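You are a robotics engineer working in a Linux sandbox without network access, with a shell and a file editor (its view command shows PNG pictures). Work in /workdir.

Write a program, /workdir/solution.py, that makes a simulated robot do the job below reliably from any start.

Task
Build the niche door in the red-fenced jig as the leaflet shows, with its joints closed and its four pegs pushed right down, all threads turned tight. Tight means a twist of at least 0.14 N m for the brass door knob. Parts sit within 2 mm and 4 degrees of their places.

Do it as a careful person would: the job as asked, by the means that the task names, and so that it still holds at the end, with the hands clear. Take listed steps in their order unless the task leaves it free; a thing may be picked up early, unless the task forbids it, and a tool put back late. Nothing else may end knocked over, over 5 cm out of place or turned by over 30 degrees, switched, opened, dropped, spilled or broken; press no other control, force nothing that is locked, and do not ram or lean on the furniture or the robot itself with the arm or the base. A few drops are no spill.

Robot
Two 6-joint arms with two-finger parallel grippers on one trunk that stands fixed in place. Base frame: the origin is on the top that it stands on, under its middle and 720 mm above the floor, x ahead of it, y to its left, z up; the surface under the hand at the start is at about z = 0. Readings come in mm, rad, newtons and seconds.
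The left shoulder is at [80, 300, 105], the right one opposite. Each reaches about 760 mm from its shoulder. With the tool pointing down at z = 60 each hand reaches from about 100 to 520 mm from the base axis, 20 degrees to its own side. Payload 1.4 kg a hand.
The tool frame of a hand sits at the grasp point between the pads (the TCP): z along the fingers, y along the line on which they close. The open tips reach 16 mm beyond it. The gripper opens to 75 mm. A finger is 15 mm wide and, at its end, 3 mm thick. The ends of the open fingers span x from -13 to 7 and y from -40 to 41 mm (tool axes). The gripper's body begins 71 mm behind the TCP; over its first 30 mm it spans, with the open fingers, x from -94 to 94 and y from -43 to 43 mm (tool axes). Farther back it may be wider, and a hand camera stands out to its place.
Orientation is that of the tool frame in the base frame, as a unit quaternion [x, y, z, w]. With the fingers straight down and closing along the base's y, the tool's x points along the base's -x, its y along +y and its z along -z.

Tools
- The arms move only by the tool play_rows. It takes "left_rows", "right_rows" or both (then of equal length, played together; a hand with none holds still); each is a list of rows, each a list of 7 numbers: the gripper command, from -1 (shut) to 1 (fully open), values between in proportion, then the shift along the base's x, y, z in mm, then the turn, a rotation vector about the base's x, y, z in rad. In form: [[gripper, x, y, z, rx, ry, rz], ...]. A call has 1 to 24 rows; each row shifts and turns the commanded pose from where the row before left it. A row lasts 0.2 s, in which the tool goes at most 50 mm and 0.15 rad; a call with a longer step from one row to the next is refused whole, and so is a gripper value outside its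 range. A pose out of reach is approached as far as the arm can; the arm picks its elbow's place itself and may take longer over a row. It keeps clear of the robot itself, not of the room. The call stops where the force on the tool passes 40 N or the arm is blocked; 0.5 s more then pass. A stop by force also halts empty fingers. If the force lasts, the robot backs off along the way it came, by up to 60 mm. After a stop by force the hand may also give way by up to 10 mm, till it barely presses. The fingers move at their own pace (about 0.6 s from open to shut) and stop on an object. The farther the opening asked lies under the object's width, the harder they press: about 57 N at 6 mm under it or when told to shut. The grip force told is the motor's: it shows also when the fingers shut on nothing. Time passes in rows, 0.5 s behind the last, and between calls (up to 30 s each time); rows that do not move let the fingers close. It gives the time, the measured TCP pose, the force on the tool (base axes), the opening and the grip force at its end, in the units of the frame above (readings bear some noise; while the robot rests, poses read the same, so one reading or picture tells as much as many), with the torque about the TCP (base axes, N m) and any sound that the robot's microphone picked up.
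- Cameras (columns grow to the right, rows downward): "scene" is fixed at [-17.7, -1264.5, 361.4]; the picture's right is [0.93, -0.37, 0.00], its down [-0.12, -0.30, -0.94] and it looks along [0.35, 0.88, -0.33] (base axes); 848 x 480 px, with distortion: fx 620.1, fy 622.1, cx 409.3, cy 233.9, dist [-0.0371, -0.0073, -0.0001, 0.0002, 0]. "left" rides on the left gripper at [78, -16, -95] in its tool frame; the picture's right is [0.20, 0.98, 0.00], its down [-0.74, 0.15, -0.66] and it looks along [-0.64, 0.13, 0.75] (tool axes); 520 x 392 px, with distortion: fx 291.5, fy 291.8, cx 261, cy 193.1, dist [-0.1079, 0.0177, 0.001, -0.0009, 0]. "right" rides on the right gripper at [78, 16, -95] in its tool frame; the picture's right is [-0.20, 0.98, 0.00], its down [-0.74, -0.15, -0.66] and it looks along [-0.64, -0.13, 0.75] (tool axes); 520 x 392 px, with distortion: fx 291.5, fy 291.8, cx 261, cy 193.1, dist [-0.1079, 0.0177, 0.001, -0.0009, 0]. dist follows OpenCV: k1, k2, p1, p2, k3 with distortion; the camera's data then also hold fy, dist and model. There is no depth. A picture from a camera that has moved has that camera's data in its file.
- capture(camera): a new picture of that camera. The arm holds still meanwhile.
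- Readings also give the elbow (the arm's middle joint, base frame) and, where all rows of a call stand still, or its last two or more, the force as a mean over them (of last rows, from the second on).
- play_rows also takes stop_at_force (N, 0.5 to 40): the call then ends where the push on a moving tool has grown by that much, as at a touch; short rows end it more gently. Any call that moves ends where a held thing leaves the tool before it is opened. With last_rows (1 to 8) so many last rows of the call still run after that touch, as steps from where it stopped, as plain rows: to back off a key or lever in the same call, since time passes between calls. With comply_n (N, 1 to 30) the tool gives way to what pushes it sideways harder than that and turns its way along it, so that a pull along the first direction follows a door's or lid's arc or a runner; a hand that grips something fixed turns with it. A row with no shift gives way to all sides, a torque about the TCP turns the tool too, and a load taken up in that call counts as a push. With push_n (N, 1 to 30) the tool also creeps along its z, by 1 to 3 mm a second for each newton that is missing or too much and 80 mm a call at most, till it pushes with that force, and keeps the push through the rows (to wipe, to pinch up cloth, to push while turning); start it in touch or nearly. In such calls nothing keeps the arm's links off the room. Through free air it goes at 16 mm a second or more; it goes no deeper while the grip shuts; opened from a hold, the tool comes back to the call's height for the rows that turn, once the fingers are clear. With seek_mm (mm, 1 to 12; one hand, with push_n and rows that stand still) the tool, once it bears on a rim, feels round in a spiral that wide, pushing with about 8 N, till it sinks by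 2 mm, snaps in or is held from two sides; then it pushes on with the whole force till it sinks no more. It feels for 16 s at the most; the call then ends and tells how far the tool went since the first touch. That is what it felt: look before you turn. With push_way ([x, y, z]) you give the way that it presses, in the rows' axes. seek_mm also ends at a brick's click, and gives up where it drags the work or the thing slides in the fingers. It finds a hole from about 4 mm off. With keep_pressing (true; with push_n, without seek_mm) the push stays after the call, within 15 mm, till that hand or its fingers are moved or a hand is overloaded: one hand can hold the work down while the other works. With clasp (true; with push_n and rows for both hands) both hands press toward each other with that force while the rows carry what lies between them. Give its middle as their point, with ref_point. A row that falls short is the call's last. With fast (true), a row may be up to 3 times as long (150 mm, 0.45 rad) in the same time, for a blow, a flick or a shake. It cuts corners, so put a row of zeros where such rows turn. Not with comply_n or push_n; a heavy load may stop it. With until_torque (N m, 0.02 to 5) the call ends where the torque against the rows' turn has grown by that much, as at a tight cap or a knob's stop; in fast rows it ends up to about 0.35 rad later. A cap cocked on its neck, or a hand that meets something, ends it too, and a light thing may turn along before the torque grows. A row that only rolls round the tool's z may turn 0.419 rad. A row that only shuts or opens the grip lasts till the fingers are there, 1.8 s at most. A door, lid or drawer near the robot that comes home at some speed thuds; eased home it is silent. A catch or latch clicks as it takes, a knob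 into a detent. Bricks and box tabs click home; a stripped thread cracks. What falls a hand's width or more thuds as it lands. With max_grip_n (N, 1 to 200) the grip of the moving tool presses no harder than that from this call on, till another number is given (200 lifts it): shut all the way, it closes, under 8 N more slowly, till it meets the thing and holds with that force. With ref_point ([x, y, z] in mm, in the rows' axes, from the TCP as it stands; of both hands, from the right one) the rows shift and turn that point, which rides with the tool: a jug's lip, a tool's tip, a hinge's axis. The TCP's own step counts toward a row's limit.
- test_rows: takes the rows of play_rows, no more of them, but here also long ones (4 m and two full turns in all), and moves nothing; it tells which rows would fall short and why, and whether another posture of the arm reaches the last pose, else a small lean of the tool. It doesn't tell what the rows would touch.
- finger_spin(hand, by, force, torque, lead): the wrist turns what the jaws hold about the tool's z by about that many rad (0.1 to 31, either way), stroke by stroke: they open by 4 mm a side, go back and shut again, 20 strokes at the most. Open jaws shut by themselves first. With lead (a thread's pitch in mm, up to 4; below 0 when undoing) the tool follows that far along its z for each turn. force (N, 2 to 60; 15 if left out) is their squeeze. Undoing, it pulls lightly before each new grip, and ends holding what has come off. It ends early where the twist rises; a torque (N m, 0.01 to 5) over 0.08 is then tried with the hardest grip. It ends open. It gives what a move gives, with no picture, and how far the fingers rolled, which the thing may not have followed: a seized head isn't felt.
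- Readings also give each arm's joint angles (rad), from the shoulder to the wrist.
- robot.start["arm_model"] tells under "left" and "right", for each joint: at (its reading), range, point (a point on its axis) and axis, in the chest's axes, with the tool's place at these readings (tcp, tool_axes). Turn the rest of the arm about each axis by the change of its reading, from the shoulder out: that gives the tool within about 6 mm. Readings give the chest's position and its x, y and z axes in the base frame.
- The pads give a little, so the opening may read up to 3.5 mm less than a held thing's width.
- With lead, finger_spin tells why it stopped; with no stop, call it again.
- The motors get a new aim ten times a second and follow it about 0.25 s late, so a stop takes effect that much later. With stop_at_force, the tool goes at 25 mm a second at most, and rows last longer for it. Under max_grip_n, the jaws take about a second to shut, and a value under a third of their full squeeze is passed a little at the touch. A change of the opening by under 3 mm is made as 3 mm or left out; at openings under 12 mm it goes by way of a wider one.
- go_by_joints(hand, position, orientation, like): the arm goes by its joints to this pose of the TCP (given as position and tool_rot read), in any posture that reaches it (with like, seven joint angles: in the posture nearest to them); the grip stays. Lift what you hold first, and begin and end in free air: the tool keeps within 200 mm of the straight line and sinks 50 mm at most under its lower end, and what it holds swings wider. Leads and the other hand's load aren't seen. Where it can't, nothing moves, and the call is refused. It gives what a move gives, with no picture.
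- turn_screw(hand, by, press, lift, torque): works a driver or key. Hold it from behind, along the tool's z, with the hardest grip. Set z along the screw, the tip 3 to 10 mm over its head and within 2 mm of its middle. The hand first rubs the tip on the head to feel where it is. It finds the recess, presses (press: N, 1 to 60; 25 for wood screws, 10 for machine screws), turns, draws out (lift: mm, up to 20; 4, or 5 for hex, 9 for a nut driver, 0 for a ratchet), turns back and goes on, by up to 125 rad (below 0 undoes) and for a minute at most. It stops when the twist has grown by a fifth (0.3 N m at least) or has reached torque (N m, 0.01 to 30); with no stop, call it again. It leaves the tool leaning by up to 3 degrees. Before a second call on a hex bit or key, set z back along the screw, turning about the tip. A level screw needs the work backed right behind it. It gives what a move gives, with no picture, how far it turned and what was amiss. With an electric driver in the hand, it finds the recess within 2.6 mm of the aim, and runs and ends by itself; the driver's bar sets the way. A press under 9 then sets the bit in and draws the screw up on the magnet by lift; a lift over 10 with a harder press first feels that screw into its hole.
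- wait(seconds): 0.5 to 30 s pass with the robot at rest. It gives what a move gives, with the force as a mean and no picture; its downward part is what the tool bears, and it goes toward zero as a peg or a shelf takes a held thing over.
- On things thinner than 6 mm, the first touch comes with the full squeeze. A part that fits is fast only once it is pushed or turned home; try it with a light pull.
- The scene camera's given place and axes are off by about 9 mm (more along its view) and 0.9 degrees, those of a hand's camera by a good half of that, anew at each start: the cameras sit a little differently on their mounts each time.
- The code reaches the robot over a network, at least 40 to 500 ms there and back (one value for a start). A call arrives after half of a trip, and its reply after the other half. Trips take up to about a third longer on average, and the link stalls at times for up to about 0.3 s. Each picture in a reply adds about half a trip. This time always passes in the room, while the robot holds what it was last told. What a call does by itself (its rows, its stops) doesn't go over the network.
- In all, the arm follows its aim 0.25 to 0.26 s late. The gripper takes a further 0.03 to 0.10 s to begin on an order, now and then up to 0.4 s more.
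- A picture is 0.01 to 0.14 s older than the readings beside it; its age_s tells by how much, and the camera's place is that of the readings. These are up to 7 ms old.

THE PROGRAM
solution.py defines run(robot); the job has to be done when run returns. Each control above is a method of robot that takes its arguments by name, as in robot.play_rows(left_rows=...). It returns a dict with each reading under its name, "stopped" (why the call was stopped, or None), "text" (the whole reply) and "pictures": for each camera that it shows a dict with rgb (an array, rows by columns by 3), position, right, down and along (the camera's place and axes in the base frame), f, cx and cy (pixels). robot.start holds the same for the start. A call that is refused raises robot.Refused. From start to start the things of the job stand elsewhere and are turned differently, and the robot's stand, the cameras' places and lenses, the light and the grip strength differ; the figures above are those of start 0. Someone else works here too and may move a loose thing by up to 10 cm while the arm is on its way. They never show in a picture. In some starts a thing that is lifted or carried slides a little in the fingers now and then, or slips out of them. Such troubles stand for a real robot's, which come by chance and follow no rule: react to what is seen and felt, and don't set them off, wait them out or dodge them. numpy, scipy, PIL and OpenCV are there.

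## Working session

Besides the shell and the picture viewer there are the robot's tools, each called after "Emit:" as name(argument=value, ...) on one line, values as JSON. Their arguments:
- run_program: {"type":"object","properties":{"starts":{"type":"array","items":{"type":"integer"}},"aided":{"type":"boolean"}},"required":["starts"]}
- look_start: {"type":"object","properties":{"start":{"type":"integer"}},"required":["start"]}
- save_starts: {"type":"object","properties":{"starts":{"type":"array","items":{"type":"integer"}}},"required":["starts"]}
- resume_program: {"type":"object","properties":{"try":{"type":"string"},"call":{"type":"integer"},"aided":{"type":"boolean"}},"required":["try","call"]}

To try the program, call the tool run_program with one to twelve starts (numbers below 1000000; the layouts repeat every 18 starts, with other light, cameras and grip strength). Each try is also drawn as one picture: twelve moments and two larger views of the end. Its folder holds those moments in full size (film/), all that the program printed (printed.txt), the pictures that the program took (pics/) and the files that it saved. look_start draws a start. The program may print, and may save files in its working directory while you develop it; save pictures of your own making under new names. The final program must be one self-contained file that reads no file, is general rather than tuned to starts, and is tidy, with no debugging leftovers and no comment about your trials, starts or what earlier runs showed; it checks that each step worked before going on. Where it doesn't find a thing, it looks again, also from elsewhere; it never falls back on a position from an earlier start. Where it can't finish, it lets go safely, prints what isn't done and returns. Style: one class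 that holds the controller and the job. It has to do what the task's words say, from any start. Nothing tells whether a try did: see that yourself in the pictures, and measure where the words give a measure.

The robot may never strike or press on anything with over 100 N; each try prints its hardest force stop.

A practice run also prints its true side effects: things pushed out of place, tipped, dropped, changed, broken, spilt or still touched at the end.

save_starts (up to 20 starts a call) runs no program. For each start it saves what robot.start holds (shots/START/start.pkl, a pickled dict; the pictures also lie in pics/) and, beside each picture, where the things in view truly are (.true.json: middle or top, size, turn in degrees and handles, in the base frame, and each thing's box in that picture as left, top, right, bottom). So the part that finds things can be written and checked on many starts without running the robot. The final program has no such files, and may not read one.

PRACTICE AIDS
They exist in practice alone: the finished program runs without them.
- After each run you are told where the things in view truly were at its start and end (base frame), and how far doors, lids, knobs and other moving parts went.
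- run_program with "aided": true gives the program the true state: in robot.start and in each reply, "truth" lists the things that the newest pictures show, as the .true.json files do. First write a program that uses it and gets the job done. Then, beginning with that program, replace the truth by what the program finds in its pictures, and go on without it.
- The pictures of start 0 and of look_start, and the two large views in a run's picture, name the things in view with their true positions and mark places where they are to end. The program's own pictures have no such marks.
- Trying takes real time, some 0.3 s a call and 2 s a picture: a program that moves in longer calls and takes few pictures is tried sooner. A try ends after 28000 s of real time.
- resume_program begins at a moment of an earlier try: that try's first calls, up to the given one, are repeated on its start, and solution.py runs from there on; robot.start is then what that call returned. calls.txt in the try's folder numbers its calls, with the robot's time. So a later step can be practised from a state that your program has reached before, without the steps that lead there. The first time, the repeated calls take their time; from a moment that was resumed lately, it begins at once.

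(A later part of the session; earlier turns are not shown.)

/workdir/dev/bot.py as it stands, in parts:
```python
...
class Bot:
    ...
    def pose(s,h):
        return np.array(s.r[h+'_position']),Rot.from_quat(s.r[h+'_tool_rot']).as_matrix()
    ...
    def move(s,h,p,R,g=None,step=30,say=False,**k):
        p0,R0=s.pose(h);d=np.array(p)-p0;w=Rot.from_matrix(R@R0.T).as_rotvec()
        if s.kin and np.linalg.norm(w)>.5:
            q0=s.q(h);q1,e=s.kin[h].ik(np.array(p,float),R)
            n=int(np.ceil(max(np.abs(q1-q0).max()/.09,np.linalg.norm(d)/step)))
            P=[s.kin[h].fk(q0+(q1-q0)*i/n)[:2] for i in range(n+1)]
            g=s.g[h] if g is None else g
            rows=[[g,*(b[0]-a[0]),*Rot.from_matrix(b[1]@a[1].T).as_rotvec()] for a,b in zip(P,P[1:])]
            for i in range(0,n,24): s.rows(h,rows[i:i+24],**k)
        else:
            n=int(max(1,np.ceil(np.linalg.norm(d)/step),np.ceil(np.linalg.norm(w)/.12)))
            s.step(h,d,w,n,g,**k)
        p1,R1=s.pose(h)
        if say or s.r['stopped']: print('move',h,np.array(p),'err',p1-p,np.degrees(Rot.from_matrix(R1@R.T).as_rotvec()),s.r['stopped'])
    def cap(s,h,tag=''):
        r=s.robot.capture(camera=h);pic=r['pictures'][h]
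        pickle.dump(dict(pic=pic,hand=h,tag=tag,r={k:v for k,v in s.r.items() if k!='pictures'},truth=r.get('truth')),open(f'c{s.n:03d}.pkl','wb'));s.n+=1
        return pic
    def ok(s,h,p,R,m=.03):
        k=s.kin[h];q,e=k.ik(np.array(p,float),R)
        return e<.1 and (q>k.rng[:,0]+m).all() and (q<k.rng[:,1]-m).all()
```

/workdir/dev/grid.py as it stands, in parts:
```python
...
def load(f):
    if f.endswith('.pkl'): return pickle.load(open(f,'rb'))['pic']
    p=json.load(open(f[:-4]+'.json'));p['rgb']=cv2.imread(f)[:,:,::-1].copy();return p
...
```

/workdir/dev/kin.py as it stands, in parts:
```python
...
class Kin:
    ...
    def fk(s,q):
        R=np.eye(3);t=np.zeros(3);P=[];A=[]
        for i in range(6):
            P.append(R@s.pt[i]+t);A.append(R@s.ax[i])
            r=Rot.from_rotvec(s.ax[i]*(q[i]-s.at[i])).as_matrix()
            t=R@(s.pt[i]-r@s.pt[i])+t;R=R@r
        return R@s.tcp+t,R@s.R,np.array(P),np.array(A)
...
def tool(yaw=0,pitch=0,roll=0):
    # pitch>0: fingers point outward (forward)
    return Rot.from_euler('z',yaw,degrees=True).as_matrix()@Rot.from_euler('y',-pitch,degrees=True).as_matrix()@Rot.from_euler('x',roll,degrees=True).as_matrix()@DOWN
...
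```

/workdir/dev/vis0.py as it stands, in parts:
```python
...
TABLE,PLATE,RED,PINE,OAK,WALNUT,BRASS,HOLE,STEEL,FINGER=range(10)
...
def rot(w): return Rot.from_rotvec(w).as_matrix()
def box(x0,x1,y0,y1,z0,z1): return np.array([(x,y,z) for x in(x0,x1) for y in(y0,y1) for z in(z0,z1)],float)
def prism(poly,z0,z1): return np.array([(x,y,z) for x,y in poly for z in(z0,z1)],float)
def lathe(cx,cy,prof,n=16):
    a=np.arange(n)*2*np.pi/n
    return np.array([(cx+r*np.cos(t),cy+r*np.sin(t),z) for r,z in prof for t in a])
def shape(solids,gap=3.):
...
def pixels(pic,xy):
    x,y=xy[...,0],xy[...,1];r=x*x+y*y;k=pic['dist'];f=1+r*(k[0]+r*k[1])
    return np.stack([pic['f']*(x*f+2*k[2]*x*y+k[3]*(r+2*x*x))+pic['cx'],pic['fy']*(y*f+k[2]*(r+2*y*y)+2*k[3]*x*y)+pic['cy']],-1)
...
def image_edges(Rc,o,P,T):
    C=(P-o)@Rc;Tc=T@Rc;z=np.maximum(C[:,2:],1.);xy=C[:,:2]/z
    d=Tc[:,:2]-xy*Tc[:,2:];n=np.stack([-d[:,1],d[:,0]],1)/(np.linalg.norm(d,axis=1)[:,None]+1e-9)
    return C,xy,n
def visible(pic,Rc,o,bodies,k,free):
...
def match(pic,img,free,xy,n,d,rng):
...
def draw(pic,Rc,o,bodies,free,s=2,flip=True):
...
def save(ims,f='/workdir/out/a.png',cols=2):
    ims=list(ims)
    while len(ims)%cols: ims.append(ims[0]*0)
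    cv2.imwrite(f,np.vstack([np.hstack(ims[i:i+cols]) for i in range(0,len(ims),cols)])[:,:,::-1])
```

View /workdir/out/a.png

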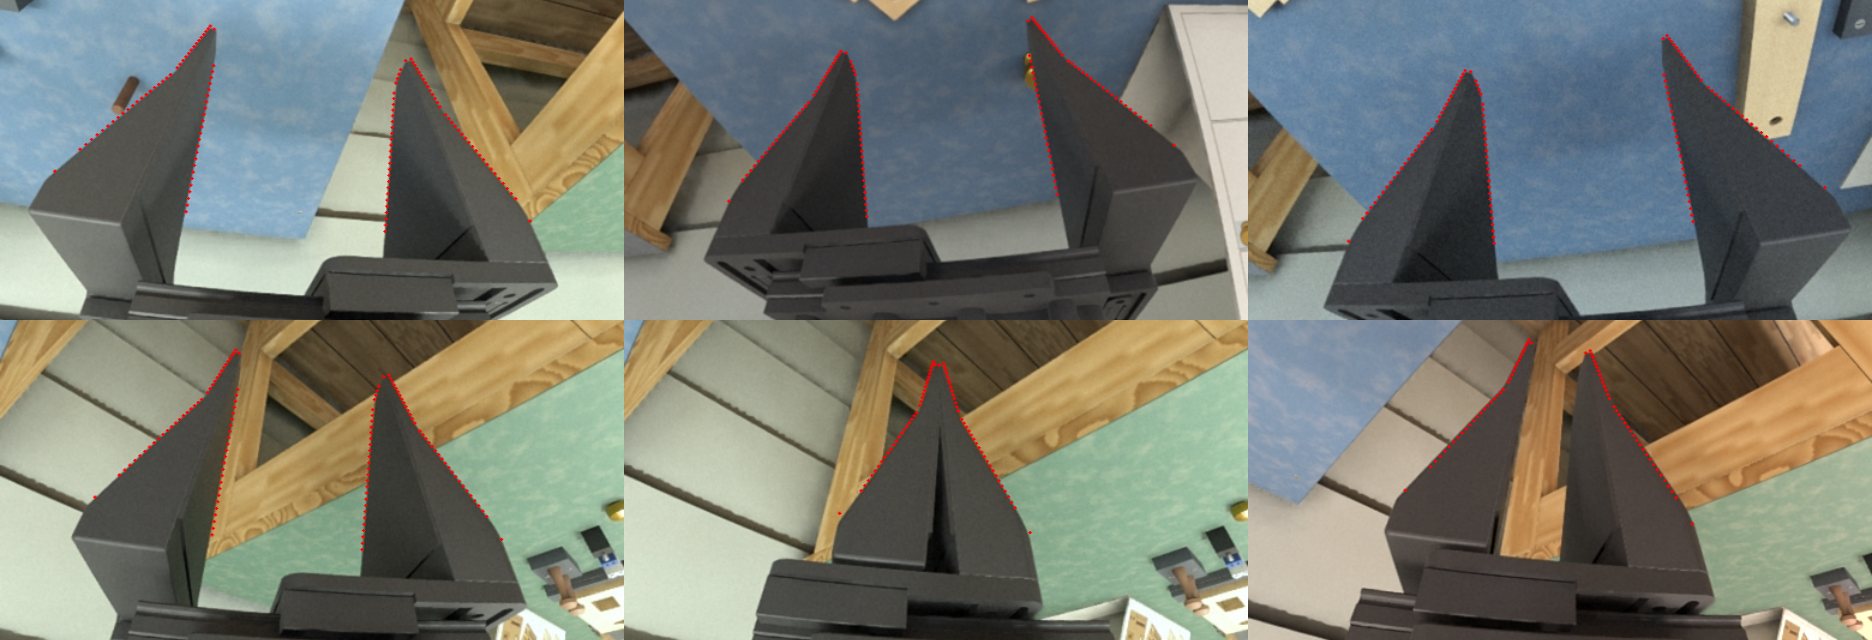

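```bash
cd /workdir/dev; cat >> vis0.py <<'E'
RC=Rot.from_matrix(np.array([[0.2027,-0.7375,-0.6435],[0.9792,0.1530,0.1330],[0,-0.6576,0.7534]])).as_matrix();T0=np.array([77.6,-16.3,-94.3])
def mount(h,x=np.zeros(6)):
    R,t=RC,T0
    if h=='right':
        M=np.diag([1.,-1,1]);R,t=M@RC@np.diag([-1.,1,1]),M@T0
    return rot(x[3:]/100)@R,t+x[:3]
FR=[(16,-9,5.5,2),(-15,-30,6.3,6.9),(-52,-57,7,22),(-68,-62,6,23.5)]
def finger_mask(pic,Rm,tm,w,grow=4):
    m=np.zeros(pic['rgb'].shape[:2],'u1');H=[box(-60,7,-30-w/2,30+w/2,-100,-63)]
    for side in(-1,1):
        for a,b in zip(FR,FR[1:]): H.append(np.array([(x,side*(w/2+y),z) for z,x0,x1,t in(a,b) for x in(x0,x1) for y in(0,t)]))
    for V in H:
        C=(V-tm)@Rm;xy=C[:,:2]/C[:,2:];xy=xy[ConvexHull(xy).vertices]
        xy=np.vstack([np.linspace(a,b,6) for a,b in zip(xy,np.roll(xy,-1,0))])
        cv2.fillPoly(m,[np.round(pixels(pic,np.clip(xy,-1.2,1.2))).astype('i4')],1)
    return 1-cv2.dilate(m,cv2.getStructuringElement(cv2.MORPH_ELLIPSE,(2*grow+1,)*2)).astype('f4')
def fitcam(pic,free,Rc,o,bodies,ranges=(30,24,18,12,8,5,3,2,2),sig=(15,.06),keep=False):
    img=pic['rgb'].astype('f4');x=np.zeros(6);R0,o0=Rc,o;Pi=np.diag([1/sig[0]**2]*3+[1/sig[1]**2]*3)
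    for rng in ranges:
        P=[];T=[];D=[];I=[]
        for k,(sh,R,p) in enumerate(bodies):
            i,d=visible(pic,Rc,o,bodies,k,free);P.append(sh.P[i]@R.T+p);T.append(sh.T[i]@R.T);D.append(d);I.append(i)
        P,T,D=map(np.vstack,(P,T,D))
        if len(P)<20: return None
        C,xy,n=image_edges(Rc,o,P,T);off,w=match(pic,img,free,xy,n,D,rng);q=xy+n*off[:,None]/pic['f'];s=max(.4,rng/5)
        for it in range(3):
            C,xy,n=image_edges(Rc,o,P,T);r=((xy-q)*n).sum(1)*pic['f']
            G=(np.c_[n,-(n*xy).sum(1)]*pic['f']/C[:,2:])@Rc.T
            J=np.c_[-G,-np.cross(P-o,G)];W=w/(1+(r/s)**2)/s**2/4
            H=J.T@(J*W[:,None])+Pi
            x=x-np.linalg.solve(H,J.T@(W*r)+Pi@x);Rc=rot(x[3:])@R0;o=o0+x[:3]
    good=(w>0)&(np.abs(r)<1)
    return NS(R=Rc,o=o,x=x,n=len(P),good=good.sum(),frac=good.mean(),rms=np.sqrt((r[good]**2).mean()),cov=np.linalg.inv(H),I=I,q=q,w=w,r=r)
E
cat > geo.py <<'E'
from vis0 import *
G0=dict(pl=141,py0=-282.5,py1=48.5,pz=12,fz=20,fi=125.5,fo=141,fb0=22.6,fb1=42.5,fe=-157.5,fc=15,fw=5,hx=102.5,hy=-6.5,hr=6,sl=125,sw=22.5,sz=31,
        rx=100,rw=18,ry0=87,ry1=277,rz=18)
def jig(g):
    g=NS(**g)
    S=[(box(-g.pl,g.pl,g.py0,g.py1,0,g.pz),PLATE),(box(-g.fo,g.fo,g.fb0,g.fb1,g.pz,g.fz),RED)]
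    for s in(-1,1):
        S.append((prism([(s*g.fi,g.fb0+1),(s*g.fo,g.fb0+1),(s*g.fo,g.fe),(s*(g.fi+g.fw),g.fe),(s*g.fi,g.fe+g.fc)],g.pz,g.fz),RED))
        S.append((lathe(s*g.hx,g.hy,[(g.hr,g.sz-1),(g.hr,g.sz+.02)],12),HOLE))
    S.append((box(-g.sl,g.sl,-g.sw,g.sw,g.pz,g.sz),PINE))
    S.append((box(g.rx-g.rw,g.rx+g.rw,g.ry0,g.ry1,0,g.rz),PLATE))
    return S
def refine(obs,builders,g,names,iters=2):
    """obs: NS(pic,free,R,o,bodies=[(builder index,R,p)]) ; refines g[names] with the cameras free"""
    for it in range(iters):
        shp=[shape(b(g)) for b in builders];dV=[]
        for b,sh in zip(builders,shp): dV.append(np.array([(np.vstack([v for v,m in b({**g,k:g[k]+.01})])-sh.V)/.01 for k in names]))
        H=np.eye(len(names))/9;gr=np.zeros(len(names))
        for ob in obs:
            bodies=[(shp[k],R,p) for k,R,p in ob.bodies]
            f=fitcam(ob.pic,ob.free,ob.R,ob.o,bodies,(5,4,3.) if it<iters-1 else (3,2.));ob.R,ob.o,ob.fit=f.R,f.o,f
            P=[];T=[];dP=[]
            for (k,R,p),i in zip(ob.bodies,f.I):
                sh=shp[k];P.append(sh.P[i]@R.T+p);T.append(sh.T[i]@R.T);dP.append((dV[k][:,sh.a[i]]*(1-sh.t[i])+dV[k][:,sh.b[i]]*sh.t[i])@R.T)
            P,T,dP=np.vstack(P),np.vstack(T),np.concatenate(dP,1)
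            C,xy,n=image_edges(f.R,f.o,P,T);r=((xy-f.q)*n).sum(1)*291.5
            G=(np.c_[n,-(n*xy).sum(1)]*291.5/C[:,2:])@f.R.T
            Jc=np.c_[-G,-np.cross(P-f.o,G)];Jg=np.einsum('knc,nc->nk',dP,G);W=f.w/(1+(r/(1.5 if it<iters-1 else .6))**2)
            A=Jc.T@(Jc*W[:,None])+np.eye(6)*1e-3;B=Jc.T@(Jg*W[:,None]);K=np.linalg.solve(A,B)
            H+=Jg.T@(Jg*W[:,None])-B.T@K;gr+=Jg.T@(W*r)-K.T@(Jc.T@(W*r))
        for k,d in zip(names,-np.linalg.solve(H,gr)): g[k]+=d
    print({k:(round(float(g[k]),2),round(float(s),2)) for k,s in zip(names,np.sqrt(np.diag(np.linalg.inv(H))))})
    return g
if __name__=='__main__':
    import glob,time
    V,X=pickle.load(open('fing.pkl','rb'));g=dict(G0);sh=shape(jig(g));obs=[];rs=np.random.default_rng(0)
    for s,y0 in((0,-167),(2,233),(3,-67),(6,183)):
        prev=np.zeros(6)
        for f in sorted(glob.glob(f'/workdir/runs/004_start{s}/c*.pkl'))[6:]:
            d=pickle.load(open(f,'rb'));h=d['hand'];pic=d['pic'];Rm,tm=mount(h,X[s,h]);free=finger_mask(pic,Rm,tm,75)
            Rt=Rot.from_quat(d['r'][h+'_tool_rot']).as_matrix();pt=np.array(d['r'][h+'_position'])
            bodies=[(sh,np.eye(3),np.array([340,y0,0.]))];best=None;t=time.time()
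            for k in range(8):
                ft=fitcam(pic,free,rot(rs.normal(0,.05,3)*(k>0))@Rt@Rm,pt+Rt@tm,bodies)
                if ft and(best is None or ft.good>best.good): best=ft
                if best and best.frac>.5: break
            print(s,k,best.n,round(best.frac,2),round(best.rms,2),end=' | ')
            if best.frac>.35: obs.append(NS(s=s,h=h,pic=pic,free=free,R=best.R,o=best.o,bodies=[(0,*bodies[0][1:])],d=d,Rm=Rm,tm=tm))
    print()
    names=[k for k in g if k not in('sl','sw','sz')]
    for i in range(2): g=refine(obs,[jig],g,names,3)
    pickle.dump((g,obs),open('jigobs.pkl','wb'));print([round(o.fit.frac,2) for o in obs])
    sh=shape(jig(g));save([draw(o.pic,o.R,o.o,[(sh,*o.bodies[0][1:])],o.free,1.6) for o in obs[::len(obs)//4][:4]])
E
time python3 geo.py
```

```text
0 0 617 0.84 0.25 | 0 4 672 0.67 0.47 | 0 0 477 0.87 0.29 | 0 0 805 0.56 0.48 | 0 0 581 0.81 0.27 | 0 0 408 0.81 0.25 | 0 0 632 0.92 0.23 | 0 0 491 0.86 0.29 | 0 0 501 0.89 0.19 | 0 0 548 0.64 0.38 | 2 0 596 0.85 0.2 | 2 1 484 0.83 0.42 | 2 0 426 0.74 0.44 | 2 0 675 0.86 0.32 | 2 0 543 0.77 0.33 | 2 0 373 0.81 0.35 | 2 0 346 0.85 0.28 | 2 0 634 0.85 0.24 | 2 0 646 0.87 0.23 | 2 5 512 0.69 0.36 | 2 0 496 0.86 0.23 | 2 0 468 0.65 0.24 | 2 0 516 0.78 0.29 | 2 0 408 0.74 0.23 | 2 0 745 0.69 0.52 | 2 0 409 0.69 0.39 | 2 0 466 0.76 0.29 | 2 0 526 0.62 0.45 | 2 0 588 0.82 0.27 | 2 0 443 0.89 0.32 | 2 0 785 0.52 0.43 | 2 0 628 0.59 0.33 | 2 0 773 0.57 0.44 | 2 0 495 0.81 0.49 | 3 0 530 0.76 0.29 | 3 0 566 0.56 0.27 | 3 0 398 0.84 0.32 | 3 0 671 0.67 0.25 | 3 0 588 0.77 0.3 | 3 0 312 0.79 0.28 | 3 0 603 0.87 0.34 | 3 0 400 0.8 0.3 | 3 0 517 0.81 0.26 | 3 0 416 0.53 0.47 | 3 0 540 0.79 0.27 | 3 0 638 0.83 0.41 | 3 0 441 0.6 0.31 | 3 0 419 0.75 0.33 | 3 0 463 0.69 0.26 | 3 0 715 0.58 0.53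 | 3 7 275 0.37 0.55 | 3 0 689 0.83 0.27 | 3 0 555 0.83 0.37 | 3 0 476 0.59 0.44 | 3 0 691 0.59 0.32 | 3 0 647 0.79 0.26 | 3 0 458 0.83 0.21 | 3 0 780 0.53 0.38 | 3 7 604 0.48 0.32 | 3 0 245 0.86 0.27 | 3 7 821 0.5 0.29 | 3 0 533 0.71 0.4 | 6 0 595 0.82 0.28 | 6 0 561 0.55 0.35 | 6 0 781 0.7 0.27 | 6 0 504 0.84 0.27 | 6 0 627 0.91 0.32 | 6 0 536 0.87 0.23 | 6 0 492 0.66 0.34 | 6 0 476 0.57 0.22 | 6 0 486 0.84 0.27 | 6 0 474 0.71 0.43 | 6 0 582 0.88 0.35 | 6 0 733 0.62 0.53 | 6 0 372 0.75 0.39 | 6 0 473 0.89 0.21 | 6 0 472 0.54 0.27 | 6 0 641 0.81 0.31 | 6 0 609 0.86 0.23 | 6 0 849 0.55 0.36 | 6 0 645 0.54 0.31 | 6 0 887 0.57 0.42 | 6 0 583 0.56 0.35 | 6 0 525 0.65 0.26 | 6 0 450 0.78 0.3 | 6 7 542 0.45 0.29 | 6 0 906 0.56 0.51 | 6 0 1031 0.54 0.48 | 6 0 573 0.84 0.25 | 6 0 560 0.83 0.32 | 6 0 499 0.67 0.44 | 6 0 493 0.76 0.31 | 
{'pl': (144.37, 0.04), 'py0': (-286.24, 0.13), 'py1': (51.67, 0.03), 'pz': (12.1, 0.02), 'fz': (18.57, 0.03), 'fi': (126.16, 0.03), 'fo': (141.88, 0.03), 'fb0': (22.75, 0.03), 'fb1': (43.94, 0.02), 'fe': (-157.34, 0.09), 'fc': (14.99, 0.26), 'fw': (4.95, 0.1), 'hx': (103.11, 0.04), 'hy': (-6.67, 0.03), 'hr': (5.03, 0.02), 'rx': (100.04, 0.05), 'rw': (18.01, 0.03), 'ry0': (87.32, 0.04), 'ry1': (278.8, 0.39), 'rz': (17.67, 0.04)}
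{'pl': (144.54, 0.03), 'py0': (-286.39, 0.13), 'py1': (51.69, 0.03), 'pz': (12.08, 0.02), 'fz': (18.56, 0.02), 'fi': (126.17, 0.02), 'fo': (141.84, 0.03), 'fb0': (22.77, 0.03), 'fb1': (43.95, 0.02), 'fe': (-157.41, 0.09), 'fc': (15.06, 0.25), 'fw': (4.97, 0.09), 'hx': (103.13, 0.04), 'hy': (-6.71, 0.03), 'hr': (4.97, 0.02), 'rx': (100.04, 0.05), 'rw': (18.01, 0.03), 'ry0': (87.34, 0.04), 'ry1': (278.84, 0.37), 'rz': (17.68, 0.04)}
[np.float64(0.96), np.float64(0.89), np.float64(0.99), np.float64(0.78), np.float64(0.97), np.float64(0.97), np.float64(1.0), np.float64(0.97), np.float64(0.99), np.float64(0.97), np.float64(0.96), np.float64(0.89), np.float64(0.99), np.float64(0.91), np.float64(0.93), np.float64(0.99), np.float64(0.98), np.float64(0.94), np.float64(0.92), np.float64(0.94), np.float64(0.91), np.float64(0.9), np.float64(0.98), np.float64(0.93), np.float64(0.93), np.float64(0.94), np.float64(0.97), np.float64(0.93), np.float64(0.98), np.float64(0.98), np.float64(0.97), np.float64(0.84), np.float64(0.86), np.float64(0.91), np.float64(0.87), np.float64(0.87), np.float64(0.96), np.float64(0.92), np.float64(0.99), np.float64(0.96), np.float64(0.94), np.float64(0.98), np.float64(0.91), np.float64(0.87), np.float64(0.95), np.float64(0.96), np.float64(0.87), np.float64(0.98), np.float64(0.98), np.float64(0.91), np.float64(0.86), np.float64(0.97), np.float64(0.94), np.float64(0.99), np.float64(0.94), np.float64(0.97), np.float64(0.98), np.float64(0.98), np.float64(0.72), np.float64(0.95), np.float64(0.94), np.float64(0.98), np.float64(0.91), np.float64(0.57), np.float64(0.94), np.float64(0.96), np.float64(0.96), np.float64(0.95), np.float64(0.95), np.float64(0.93), np.float64(0.95), np.float64(0.96), np.float64(0.97), np.float64(0.84), np.float64(0.91), np.float64(0.98),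 np.float64(0.95), np.float64(0.95), np.float64(0.96), np.float64(0.93), np.float64(0.82), np.float64(0.89), np.float64(0.92), np.float64(0.96), np.float64(0.92), np.float64(0.49), np.float64(0.96), np.float64(0.9), np.float64(0.91), np.float64(0.92), np.float64(0.91), np.float64(0.96)]
real	0m15.446s
user	0m14.807s
sys	0m0.751s
```

View /workdir/out/a.png

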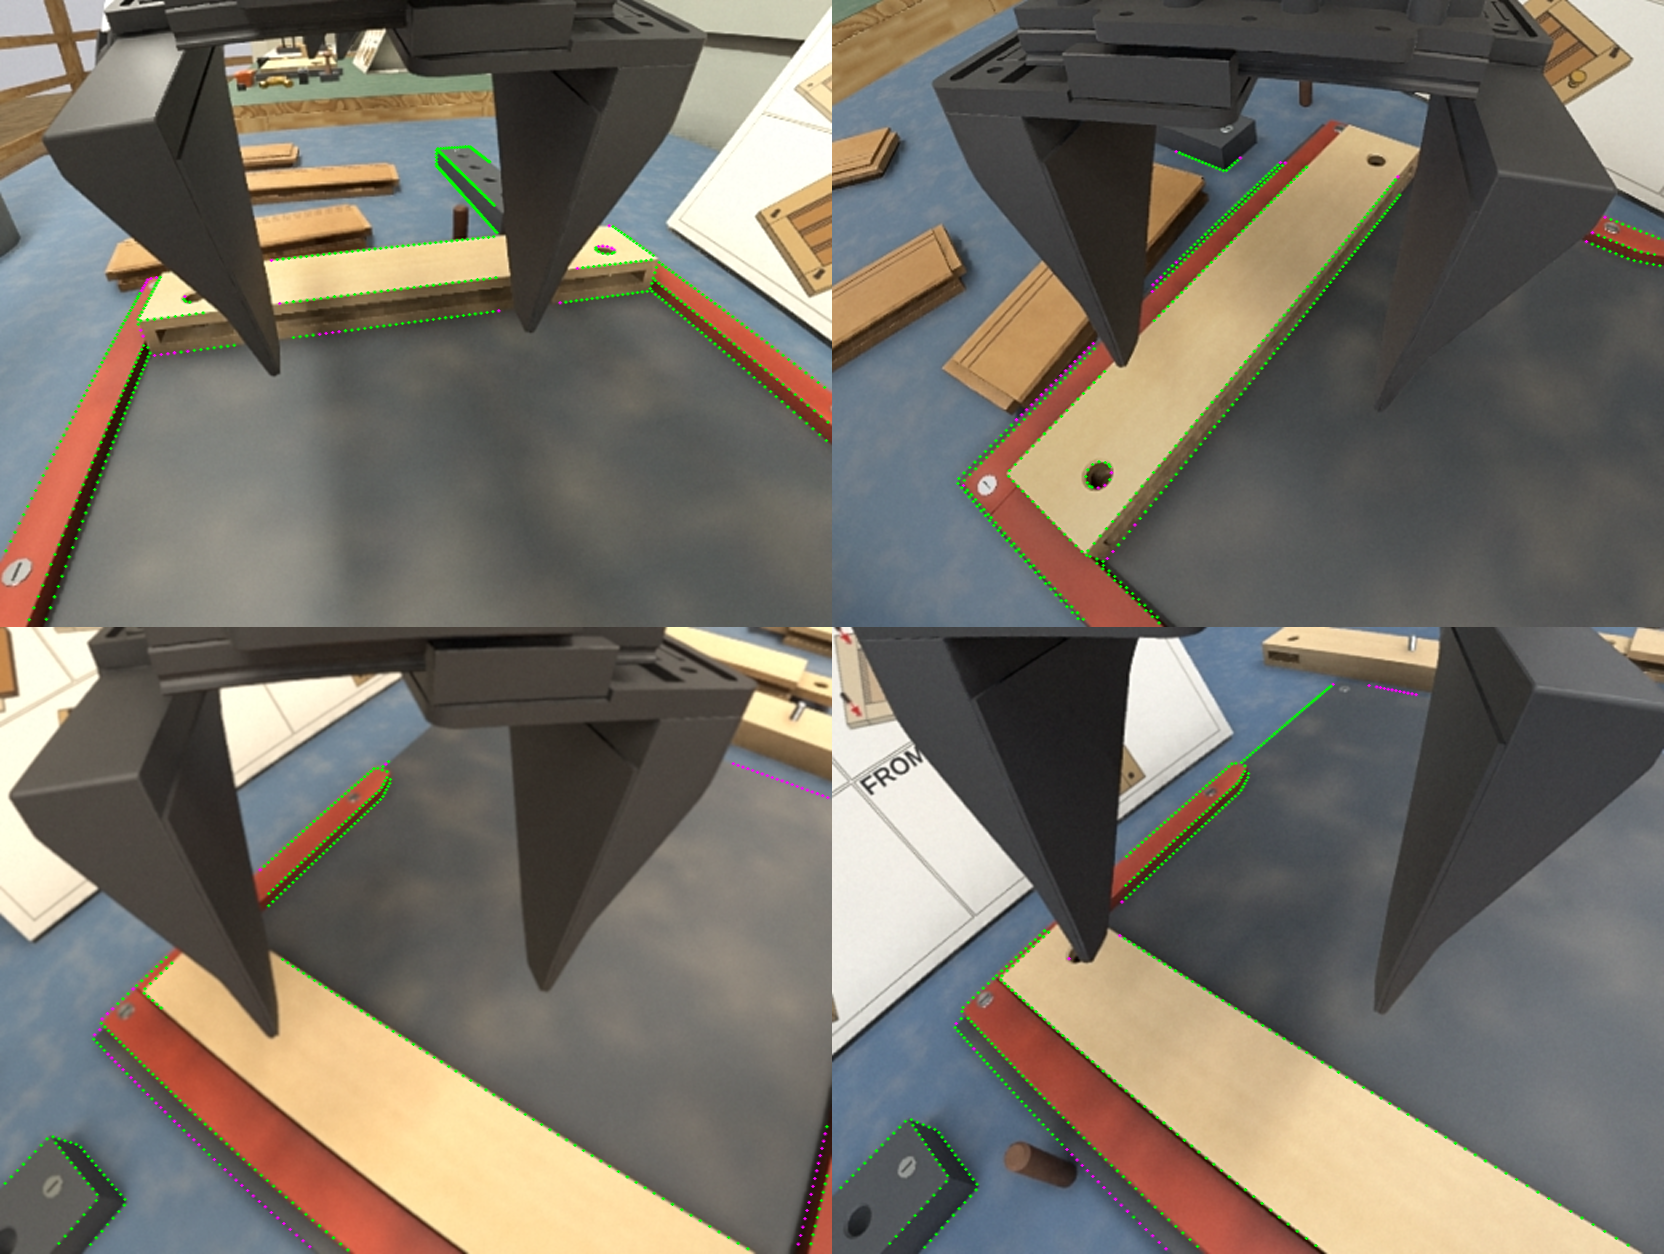

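```bash
cd /workdir/dev; cat > kerr.py <<'E'
from vis0 import *
from kin import Kin
from scipy.optimize import least_squares
g,obs=pickle.load(open('jigobs.pkl','rb'))
def grav(k,q):
    p,R,P,A=k.fk(q)
    ms=[(1,(P[1]+P[2])/2,1.4),(2,(P[2]+P[3])/2,1.0),(3,(P[3]+P[4])/2,.45),(4,P[5],.4),(5,p+R@[-44,0,-90],.7)]
    t=np.zeros(6)
    for j in range(6):
        for i,c,m in ms:
            if i>=j: t[j]+=A[j]@np.cross(c-P[j],[0,0,-9.81*m])/1000
    return t
for s in(0,2,3,6):
    O=[o for o in obs if o.s==s and o.fit.frac>.8];h=O[0].h
    k=Kin(pickle.load(open(f'/workdir/runs/004_start{s}/start.pkl','rb'))['arm_model'][h])
    for o in O:
        o.q=np.array(o.d['r'][h+'_joint angles'])[[0,1,3,4,5,6]];o.g=grav(k,o.q)
        o.pt=np.array(o.d['r'][h+'_position']);o.Rt=Rot.from_quat(o.d['r'][h+'_tool_rot']).as_matrix()
        o.p0,o.R0,_,_=k.fk(o.q)
    print('start',s,h,len(O),'model vs reading',np.abs([o.p0-o.pt for o in O]).max(0))
    def res(x,mode):
        out=[]
        for o in O:
            dq=x[:6]/100+(o.g*x[12:18]/1000 if mode>=1 else 0)
            p,R,P,A=k.fk(o.q+dq);R=R@o.R0.T@o.Rt;p=p-o.p0+o.pt
            if mode>=2: Rb=rot(x[21:24]/100);p=Rb@(p-P[0])+P[0]+x[18:21];R=Rb@R
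            Rm=rot(x[9:12]/100)@o.Rm;tm=o.tm+x[6:9]+np.cross(x[9:12]/100,o.tm)
            Rtrue=o.R@Rm.T;ptrue=o.o-Rtrue@tm
            out.append(np.r_[ptrue-p,np.degrees(Rot.from_matrix(Rtrue@R.T).as_rotvec())])
        return np.array(out)
    r=res(np.zeros(24),0);print('  raw mean',r.mean(0),'std',r.std(0))
    for mode in(0,1,2):
        pr=np.r_[[5]*6,[1]*3,[.6]*3,[10]*6,[3]*3,[1]*3]
        x=least_squares(lambda x:np.r_[(res(x,mode)/[.5,.5,.5,.2,.2,.2]).ravel(),x/pr],np.zeros(24),loss='soft_l1').x
        r=res(x,mode);print('  mode',mode,'std',r.std(0),'max',np.abs(r).max(0),'\n     dq',x[:6]*.573,'mount',x[6:12],'flex',x[12:18],'base',x[18:])
E
python3 kerr.py
```

```text
start 0 right 9 model vs reading [0.28 0.5  0.37]
  raw mean [-0.67  2.78  0.39  1.33 -2.91  1.49] std [1.58 1.3  2.13 0.54 0.42 0.18]
  mode 0 std [0.64 1.4  3.   0.13 0.17 0.14] max [1.29 3.16 6.81 0.24 0.34 0.24] 
     dq [ 0.26 -2.54  3.01 -3.34 -0.73 -1.25] mount [ 1.26  0.03 -1.41  0.31 -0.31 -0.03] flex [0. 0. 0. 0. 0. 0.] base [0. 0. 0. 0. 0. 0.]
  mode 1 std [0.47 1.43 0.76 0.17 0.3  0.14] max [1.11 3.29 2.1  0.46 0.73 0.26] 
     dq [ 0.24 -4.16  3.66 -2.82 -0.77 -1.27] mount [ 1.25 -0.03 -0.07  0.83 -0.36 -0.02] flex [-0.    4.93 -3.89 13.09 11.38 -0.  ] base [0. 0. 0. 0. 0. 0.]
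  mode 2 std [0.3  0.4  0.22 0.1  0.08 0.14] max [0.79 0.73 0.48 0.17 0.15 0.29] 
     dq [-0.36 -0.83  0.03 -2.75 -1.12 -1.79] mount [ 1.26  0.39  0.49  0.26 -0.28 -0.1 ] flex [-0.    1.21  1.08  9.74  1.98 -0.  ] base [-9.74 -0.3  -0.13 -0.62 -0.39 -0.02]
start 2 left 24 model vs reading [0.57 0.53 0.44]
  raw mean [ 0.85  8.92 -2.9   1.54  2.78  0.8 ] std [1.98 4.01 1.62 0.68 0.54 0.15]
  mode 0 std [1.02 3.21 2.23 0.15 0.25 0.14] max [2.25 8.95 5.4  0.42 0.51 0.33] 
     dq [-1.32  2.42 -2.62  3.27  0.32 -0.48] mount [ 2.38 -0.09  3.46 -0.19  0.15  0.02] flex [0. 0. 0. 0. 0. 0.] base [0. 0. 0. 0. 0. 0.]
  mode 1 std [0.62 3.27 0.85 0.24 0.3  0.14] max [1.73 8.64 2.73 0.6  0.74 0.3 ] 
     dq [-1.43  3.84 -5.49  2.96  0.16 -0.58] mount [ 2.05 -0.27  2.2  -0.26 -0.    0.05] flex [ -0.    -3.81  10.79  -0.37 -19.61  -0.  ] base [0. 0. 0. 0. 0. 0.]
  mode 2 std [0.27 0.49 0.26 0.1  0.1  0.15] max [0.59 0.99 0.67 0.24 0.22 0.3 ] 
     dq [ 0.01 -0.53  0.95  2.73 -0.1   0.83] mount [ 1.08 -0.34 -0.09 -0.24 -0.07  0.04] flex [ 0.    1.    1.01 14.66  4.29 -0.  ] base [17.21  2.4  -2.73  0.03 -1.07  0.02]
start 3 right 27 model vs reading [0.44 0.39 0.54]
  raw mean [ 0.66 -1.46 -2.69 -1.17  0.29  2.98] std [2.28 1.41 0.94 0.49 0.39 0.13]
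  mode 0 std [1.07 1.31 0.99 0.15 0.18 0.16] max [2.18 2.97 2.19 0.28 0.37 0.34] 
     dq [ 0.16  0.94 -0.57  0.55  0.58 -2.87] mount [ 1.44  0.22  0.11  0.2   0.04 -0.08] flex [0. 0. 0. 0. 0. 0.] base [0. 0. 0. 0. 0. 0.]
  mode 1 std [0.84 1.25 0.73 0.11 0.24 0.16] max [2.29 2.78 1.74 0.33 0.6  0.33] 
     dq [ 0.16  1.43 -2.82  0.69  0.59 -2.86] mount [ 1.52  0.27  0.9   0.13  0.05 -0.1 ] flex [ 0.   -1.06  6.81  7.15 -7.51  0.  ] base [0. 0. 0. 0. 0. 0.]
  mode 2 std [0.4  0.62 0.33 0.1  0.16 0.13] max [0.84 1.23 0.8  0.25 0.38 0.22] 
     dq [-0.23 -0.51  0.68  0.75 -0.15 -3.23] mount [ 1.04  0.23 -0.39  0.21 -0.05 -0.09] flex [-0.    0.85 -0.23 11.68  5.44 -0.  ] base [ 5.79  3.71 -2.92 -0.85 -1.12 -0.02]
start 6 left 28 model vs reading [0.53 0.4  0.56]
  raw mean [-1.29  0.07 -1.9  -0.2  -1.05  1.29] std [1.29 1.32 0.62 0.29 0.27 0.15]
  mode 0 std [0.62 0.45 0.85 0.1  0.12 0.14] max [1.57 1.   2.11 0.25 0.32 0.27] 
     dq [ 0.12 -0.93  1.83 -1.82  0.38  1.45] mount [ 0.95 -0.65 -1.9  -0.28  0.15  0.05] flex [0. 0. 0. 0. 0. 0.] base [0. 0. 0. 0. 0. 0.]
  mode 1 std [0.54 0.44 0.42 0.14 0.12 0.14] max [1.5  1.06 0.94 0.35 0.28 0.26] 
     dq [ 0.15 -1.62  1.59 -1.54  0.41  1.48] mount [ 0.9  -0.62 -0.28 -0.24  0.18  0.04] flex [-0.    1.63 -0.12 10.23  8.56  0.  ] base [0. 0. 0. 0. 0. 0.]
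  mode 2 std [0.4  0.43 0.3  0.11 0.1  0.14] max [0.92 1.   0.75 0.34 0.19 0.26] 
     dq [ 0.12 -0.76  0.42 -0.89  0.18  1.46] mount [ 1.14 -0.45  0.19 -0.27  0.13  0.03] flex [ 0.    1.03  0.4  10.86  7.17 -0.  ] base [-1.1   1.42 -2.32  0.1  -0.64 -0.03]
```

```bash
cd /workdir
sed -i 's/n=int(np.ceil(max(np.abs(q1-q0).max()\/.09,np.linalg.norm(d)\/step)))/n=int(np.ceil(max(np.abs(q1-q0).sum()\/.14,np.abs(q1-q0)[:3].sum()\/.09,np.linalg.norm(d)\/step)))/' dev/bot.py
cat > solution.py <<'E'
import sys
sys.path.insert(0,'/workdir/dev')
from bot import *
def run(robot):
    b=Bot(robot);T=robot.start['truth']
    def near(name,h): return min([t for t in T if name in t['name']],key=lambda t:np.hypot(t['centre'][0]-250,t['centre'][1]-(300 if h=='left' else -300)))
    for name,h,D in(('rail','right',150),('studded','right',165),('knob','right',135),('slat','left',140),('peg','left',140)):
        t=near(name,h);c=np.array(t['centre']);n=0;last=-999
        for yaw in range(-150,151,10):
            if yaw-last<35: continue
            for pitch in ((15,5,25,-10) if n%2 else (-10,0,10,20,30)):
                R=tool(yaw,pitch);p=c-R@[78,0,-95]-R@np.array([-.40,0,.917])*(D+10)
                p[2]=max(p[2],62)
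                if b.ok(h,p,R,.08) and p[0]<500:
                    b.move(h,b.pose(h)[0]*[1,1,0]+[0,0,80],b.pose(h)[1]);b.move(h,p,R);b.cap(h,(name,t));n+=1;last=yaw;break
        print(name,n)
E
```

```text
(no output)
```

Emit:
run_program(starts=[9], aided=true)

```text
start 9: the program ran to its end; ended at 180 s after 110 calls; force stops 0; side effects: none; picture: runs/005_start9/film.png
truly, at the start (base frame, mm): studded door stile middle [356.0, -128.0, 15.0], turned -94.0 degrees; door rail middle [236.0, -248.0, 10.0], turned 9.0 degrees; door rail middle [567.0, -257.0, 10.0], turned 80.0 degrees; beadboard slat middle [254.0, 328.0, 8.0], turned -91.0 degrees; beadboard slat middle [273.0, 413.0, 8.0], turned -81.0 degrees; beadboard slat middle [315.0, 600.0, 8.0], turned 52.0 degrees; walnut peg middle [294.0, 499.0, 18.0], turned -31.0 degrees; walnut peg middle [508.0, 364.0, 18.0], turned -159.0 degrees; walnut peg middle [411.0, 335.0, 18.0], turned -30.0 degrees; walnut peg middle [421.0, 293.0, 18.0], turned -137.0 degrees; brass door knob middle [367.0, -353.0, 14.0], turned -111.0 degrees; grooved door stile middle [340.0, 233.0, 22.0], turned -90.0 degrees; leaflet middle [610.0, 119.0, 133.0], turned -91.0 degrees
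truly, at the end (base frame, mm): studded door stile middle [356.0, -128.0, 15.0], turned -94.0 degrees; door rail middle [236.0, -248.0, 10.0], turned 9.0 degrees; door rail middle [567.0, -257.0, 10.0], turned 80.0 degrees; beadboard slat middle [254.0, 328.0, 8.0], turned -91.0 degrees; beadboard slat middle [273.0, 413.0, 8.0], turned -81.0 degrees; beadboard slat middle [315.0, 600.0, 8.0], turned 52.0 degrees; walnut peg middle [294.0, 499.0, 18.0], turned -31.0 degrees; walnut peg middle [508.0, 364.0, 18.0], turned -159.0 degrees; walnut peg middle [411.0, 335.0, 18.0], turned -30.0 degrees; walnut peg middle [421.0, 293.0, 18.0], turned -137.0 degrees; brass door knob middle [367.0, -353.0, 14.0], turned -111.0 degrees; grooved door stile middle [340.0, 233.0, 22.0], turned -90.0 degrees; leaflet middle [610.0, 119.0, 133.0], turned -91.0 degrees
rail 7
studded 7
knob 7
slat 7
peg 7
```

```bash
cd /workdir/dev; cat > geo2.py <<'E'
from geo import *
import glob
V,X=pickle.load(open('fing.pkl','rb'))
GP=dict(rl=75,rw=22.5,rz=19,tl=107,t0=-15,t1=15,tz0=5.5,tz1=13.5,rhx=91,rhy=0,rhr=5,gz0=6.5,gz1=12.5,
  sl=125,sw=22.5,sz=19,shx=103,shy=6.6,shr=5,ux=0,uy=0,ur=3,uz=30,m0=88,m1=118,
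  bl=80,b0=-27.5,b1=22,bz=16,al=85.5,a1=27.5,az0=7,az1=12,
  pr=5,pz=36,k0=9,k0z=2,k1=6.5,k1z=8,k2=13,k2z=14,k3=15,k3z=20,k4=13,k4z=25,k5=6,k5z=28)
def rail(g):
    g=NS(**g)
    return [(box(-g.rl,g.rl,-g.rw,g.rw,0,g.rz),PINE),(box(-g.tl,g.tl,g.t0,g.t1,g.tz0,g.tz1),PINE)]+[(lathe(s*g.rhx,g.rhy,[(g.rhr,g.tz1-1),(g.rhr,g.tz1+.02)],12),HOLE) for s in(-1,1)]
def stile(g):
    g=NS(**g)
    return [(box(-g.sl,g.sl,-g.sw,g.sw,0,g.sz),PINE),(lathe(g.ux,g.uy,[(g.ur,g.sz),(g.ur,g.uz)],10),STEEL)]+[(lathe(s*g.shx,g.shy,[(g.shr,g.sz-1),(g.shr,g.sz+.02)],12),HOLE) for s in(-1,1)]
def slat(g):
    g=NS(**g)
    return [(box(-g.bl,g.bl,g.b0,g.b1,0,g.bz),OAK),(box(-g.al,g.al,g.b0+6,g.a1,g.az0,g.az1),OAK)]
def peg(g):
    g=NS(**g);return [(lathe(0,0,[(g.pr,0),(g.pr,g.pz)],12),WALNUT)]
def knob(g):
    g=NS(**g);return [(lathe(0,0,[(g.k0,0),(g.k0,g.k0z),(g.k1,g.k1z)],12),BRASS),(lathe(0,0,[(g.k1,g.k1z),(g.k2,g.k2z),(g.k3,g.k3z),(g.k4,g.k4z),(g.k5,g.k5z)],12),BRASS)]
B=[rail,stile,slat,peg,knob];KI=dict(rail=0,studded=1,slat=2,peg=3,knob=4)
if __name__=='__main__':
    g=dict(GP);shp=[shape(b(g),2.) for b in B];obs=[];rs=np.random.default_rng(0)
    for f in sorted(glob.glob('/workdir/runs/005_start9/c*.pkl')):
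        d=pickle.load(open(f,'rb'));h=d['hand'];pic=d['pic'];name,t=d['tag'];k=KI[name];Rm,tm=mount(h,X[9,h]);free=finger_mask(pic,Rm,tm,75)
        Rt=Rot.from_quat(d['r'][h+'_tool_rot']).as_matrix();pt=np.array(d['r'][h+'_position'])
        R=rot([0,0,np.radians(t['yaw']+(0 if k==0 else 90))]);p=np.array([*t['centre'][:2],0]);best=None
        for i in range(10):
            ft=fitcam(pic,free,rot(rs.normal(0,.04,3)*(i>0))@Rt@Rm,pt+Rt@tm,[(shp[k],R,p)],sig=(10,.05))
            if ft and(best is None or ft.good>best.good): best=ft
        print(name,round(best.frac,2),end=' ')
        obs.append(NS(k=k,h=h,pic=pic,free=free,R=best.R,o=best.o,bodies=[(k,R,p)],d=d,fit=best))
    pickle.dump(obs,open('partobs.pkl','wb'))
    ims=[]
    for j in(0,2,3,5,7,9,12,21,23,26,15,30):
        o=obs[j];k,R,p=o.bodies[0]
        im=draw(o.pic,o.R,o.o,[(shp[k],R,p)],o.free,2,False);C=(p+[0,0,12]-o.o)@o.R;u,v=(pixels(o.pic,C[:2]/C[2])*2).astype(int)
        if k<3: im=cv2.getRectSubPix(im,(620,380),(float(u+(150 if j%2 else -150)),float(v)))
        else: im=cv2.resize(cv2.getRectSubPix(im,(310,190),(float(u),float(v))),(620,380),interpolation=cv2.INTER_CUBIC)
        ims.append(im[::-1,::-1])
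    save(ims,cols=3)
E
python3 geo2.py
```

```text
rail 0.91 rail 0.82 rail 0.76 rail 0.87 rail 0.91 rail 0.77 rail 0.75 studded 0.95 studded 0.91 studded 0.97 studded 0.93 studded 0.95 studded 0.93 studded 0.94 knob 0.62 knob 0.83 knob 0.92 knob 0.8 knob 0.93 knob 0.9 knob 0.86 slat 0.89 slat 0.64 slat 0.95 slat 0.97 slat 1.0 slat 0.81 slat 0.58 peg 0.43 peg 0.77 peg 0.51 peg 0.48 peg 1.0 peg 1.0 /workdir/dev/vis0.py:133: RuntimeWarning: Mean of empty slice.
  return NS(R=Rc,o=o,x=x,n=len(P),good=good.sum(),frac=good.mean(),rms=np.sqrt((r[good]**2).mean()),cov=np.linalg.inv(H),I=I,q=q,w=w,r=r)
numpy/_core/_methods.py:144: RuntimeWarning: invalid value encountered in scalar divide
  ret = ret.dtype.type(ret / rcount)
Traceback (most recent call last):
  File "/workdir/dev/geo2.py", line 31, in <module>
    print(name,round(best.frac,2),end=' ')
                     ^^^^^^^^^
AttributeError: 'NoneType' object has no attribute 'frac'
```

View /workdir/out/a.png

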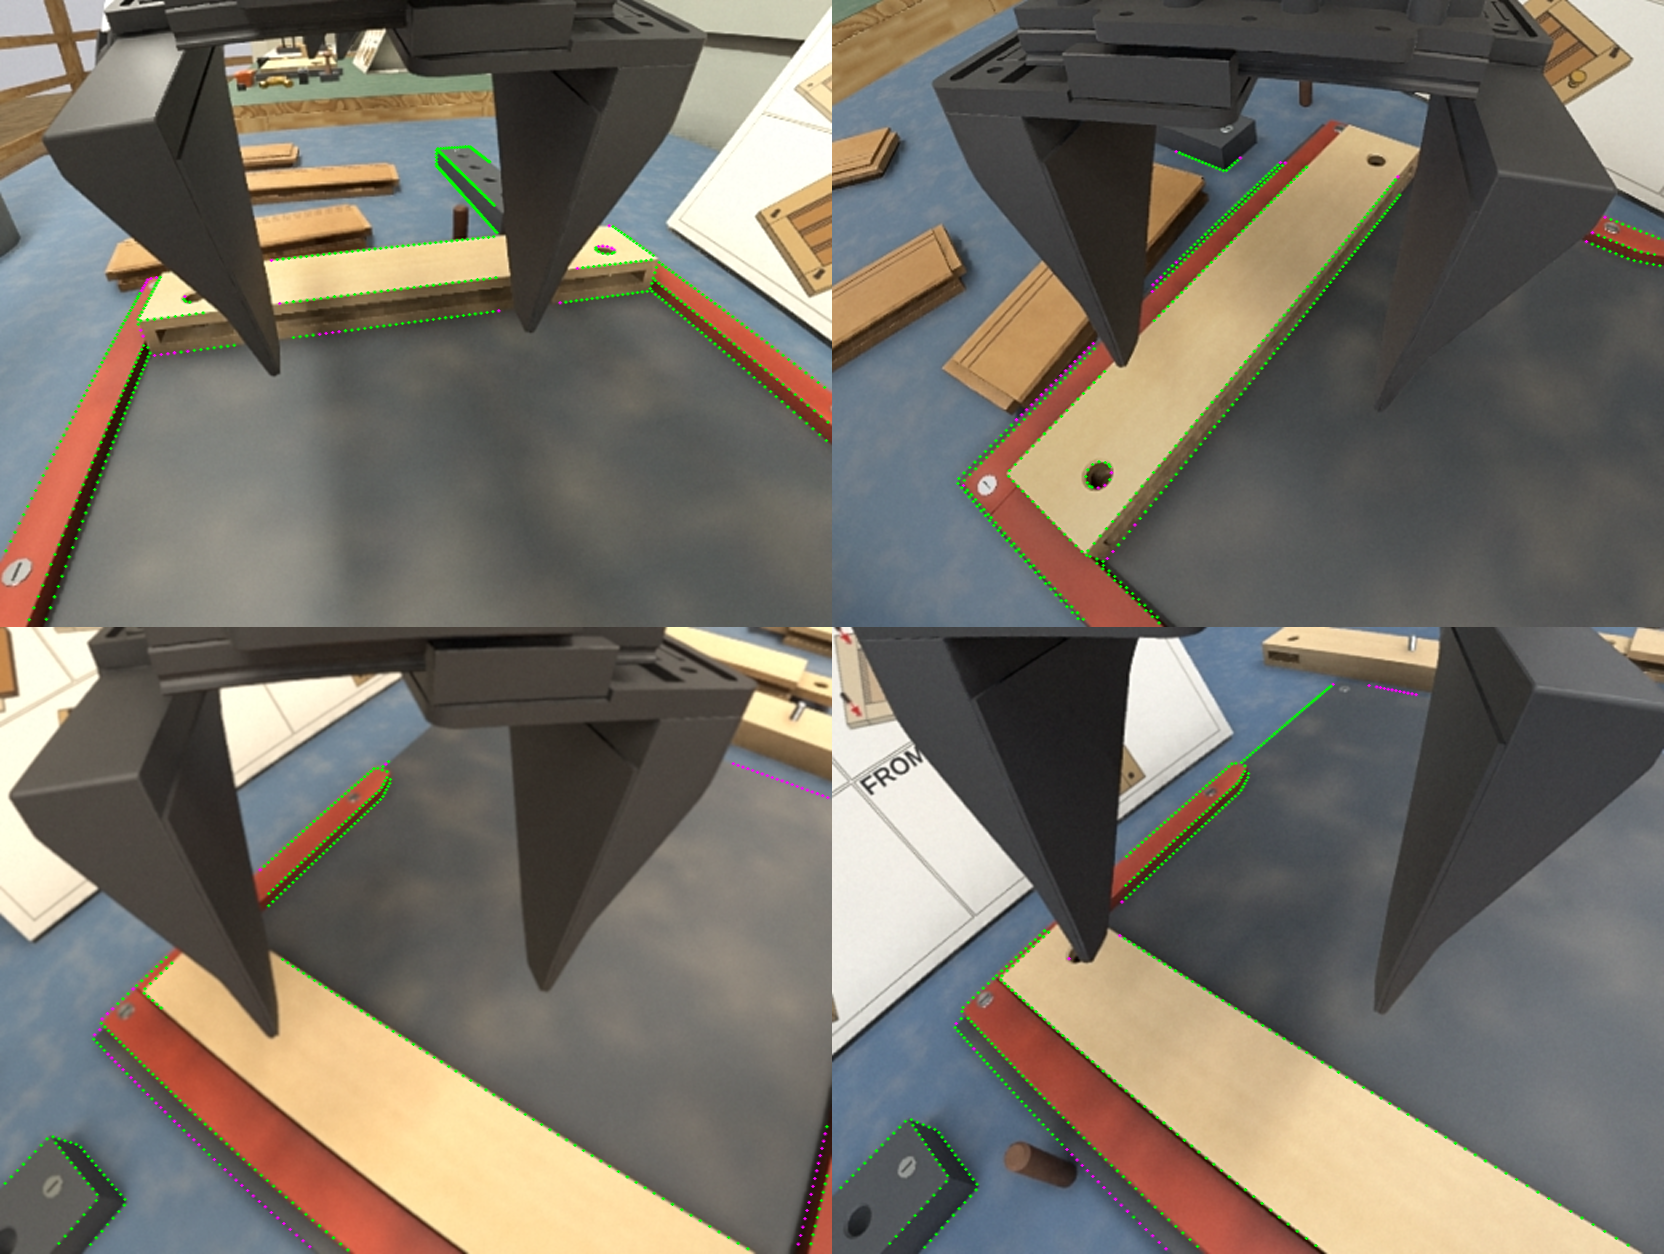

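```bash
cd /workdir/dev; sed -i "s/        print(name,round(best.frac,2),end=' ')/        if best is None: continue/" geo2.py; sed -i "s/im=draw(o.pic,o.R,o.o,\[(shp\[k\],R,p)\],o.free,2,False)/im=cv2.resize(o.pic['rgb'],None,fx=2,fy=2,interpolation=cv2.INTER_CUBIC)/; s/(0,2,3,5,7,9,12,21,23,26,15,30)/(0,2,3,5,7,9,12,21,23,26,16,32)/" geo2.py; python3 geo2.py 2>&1 | tail -1
```

```text
  ret = ret.dtype.type(ret / rcount)
```

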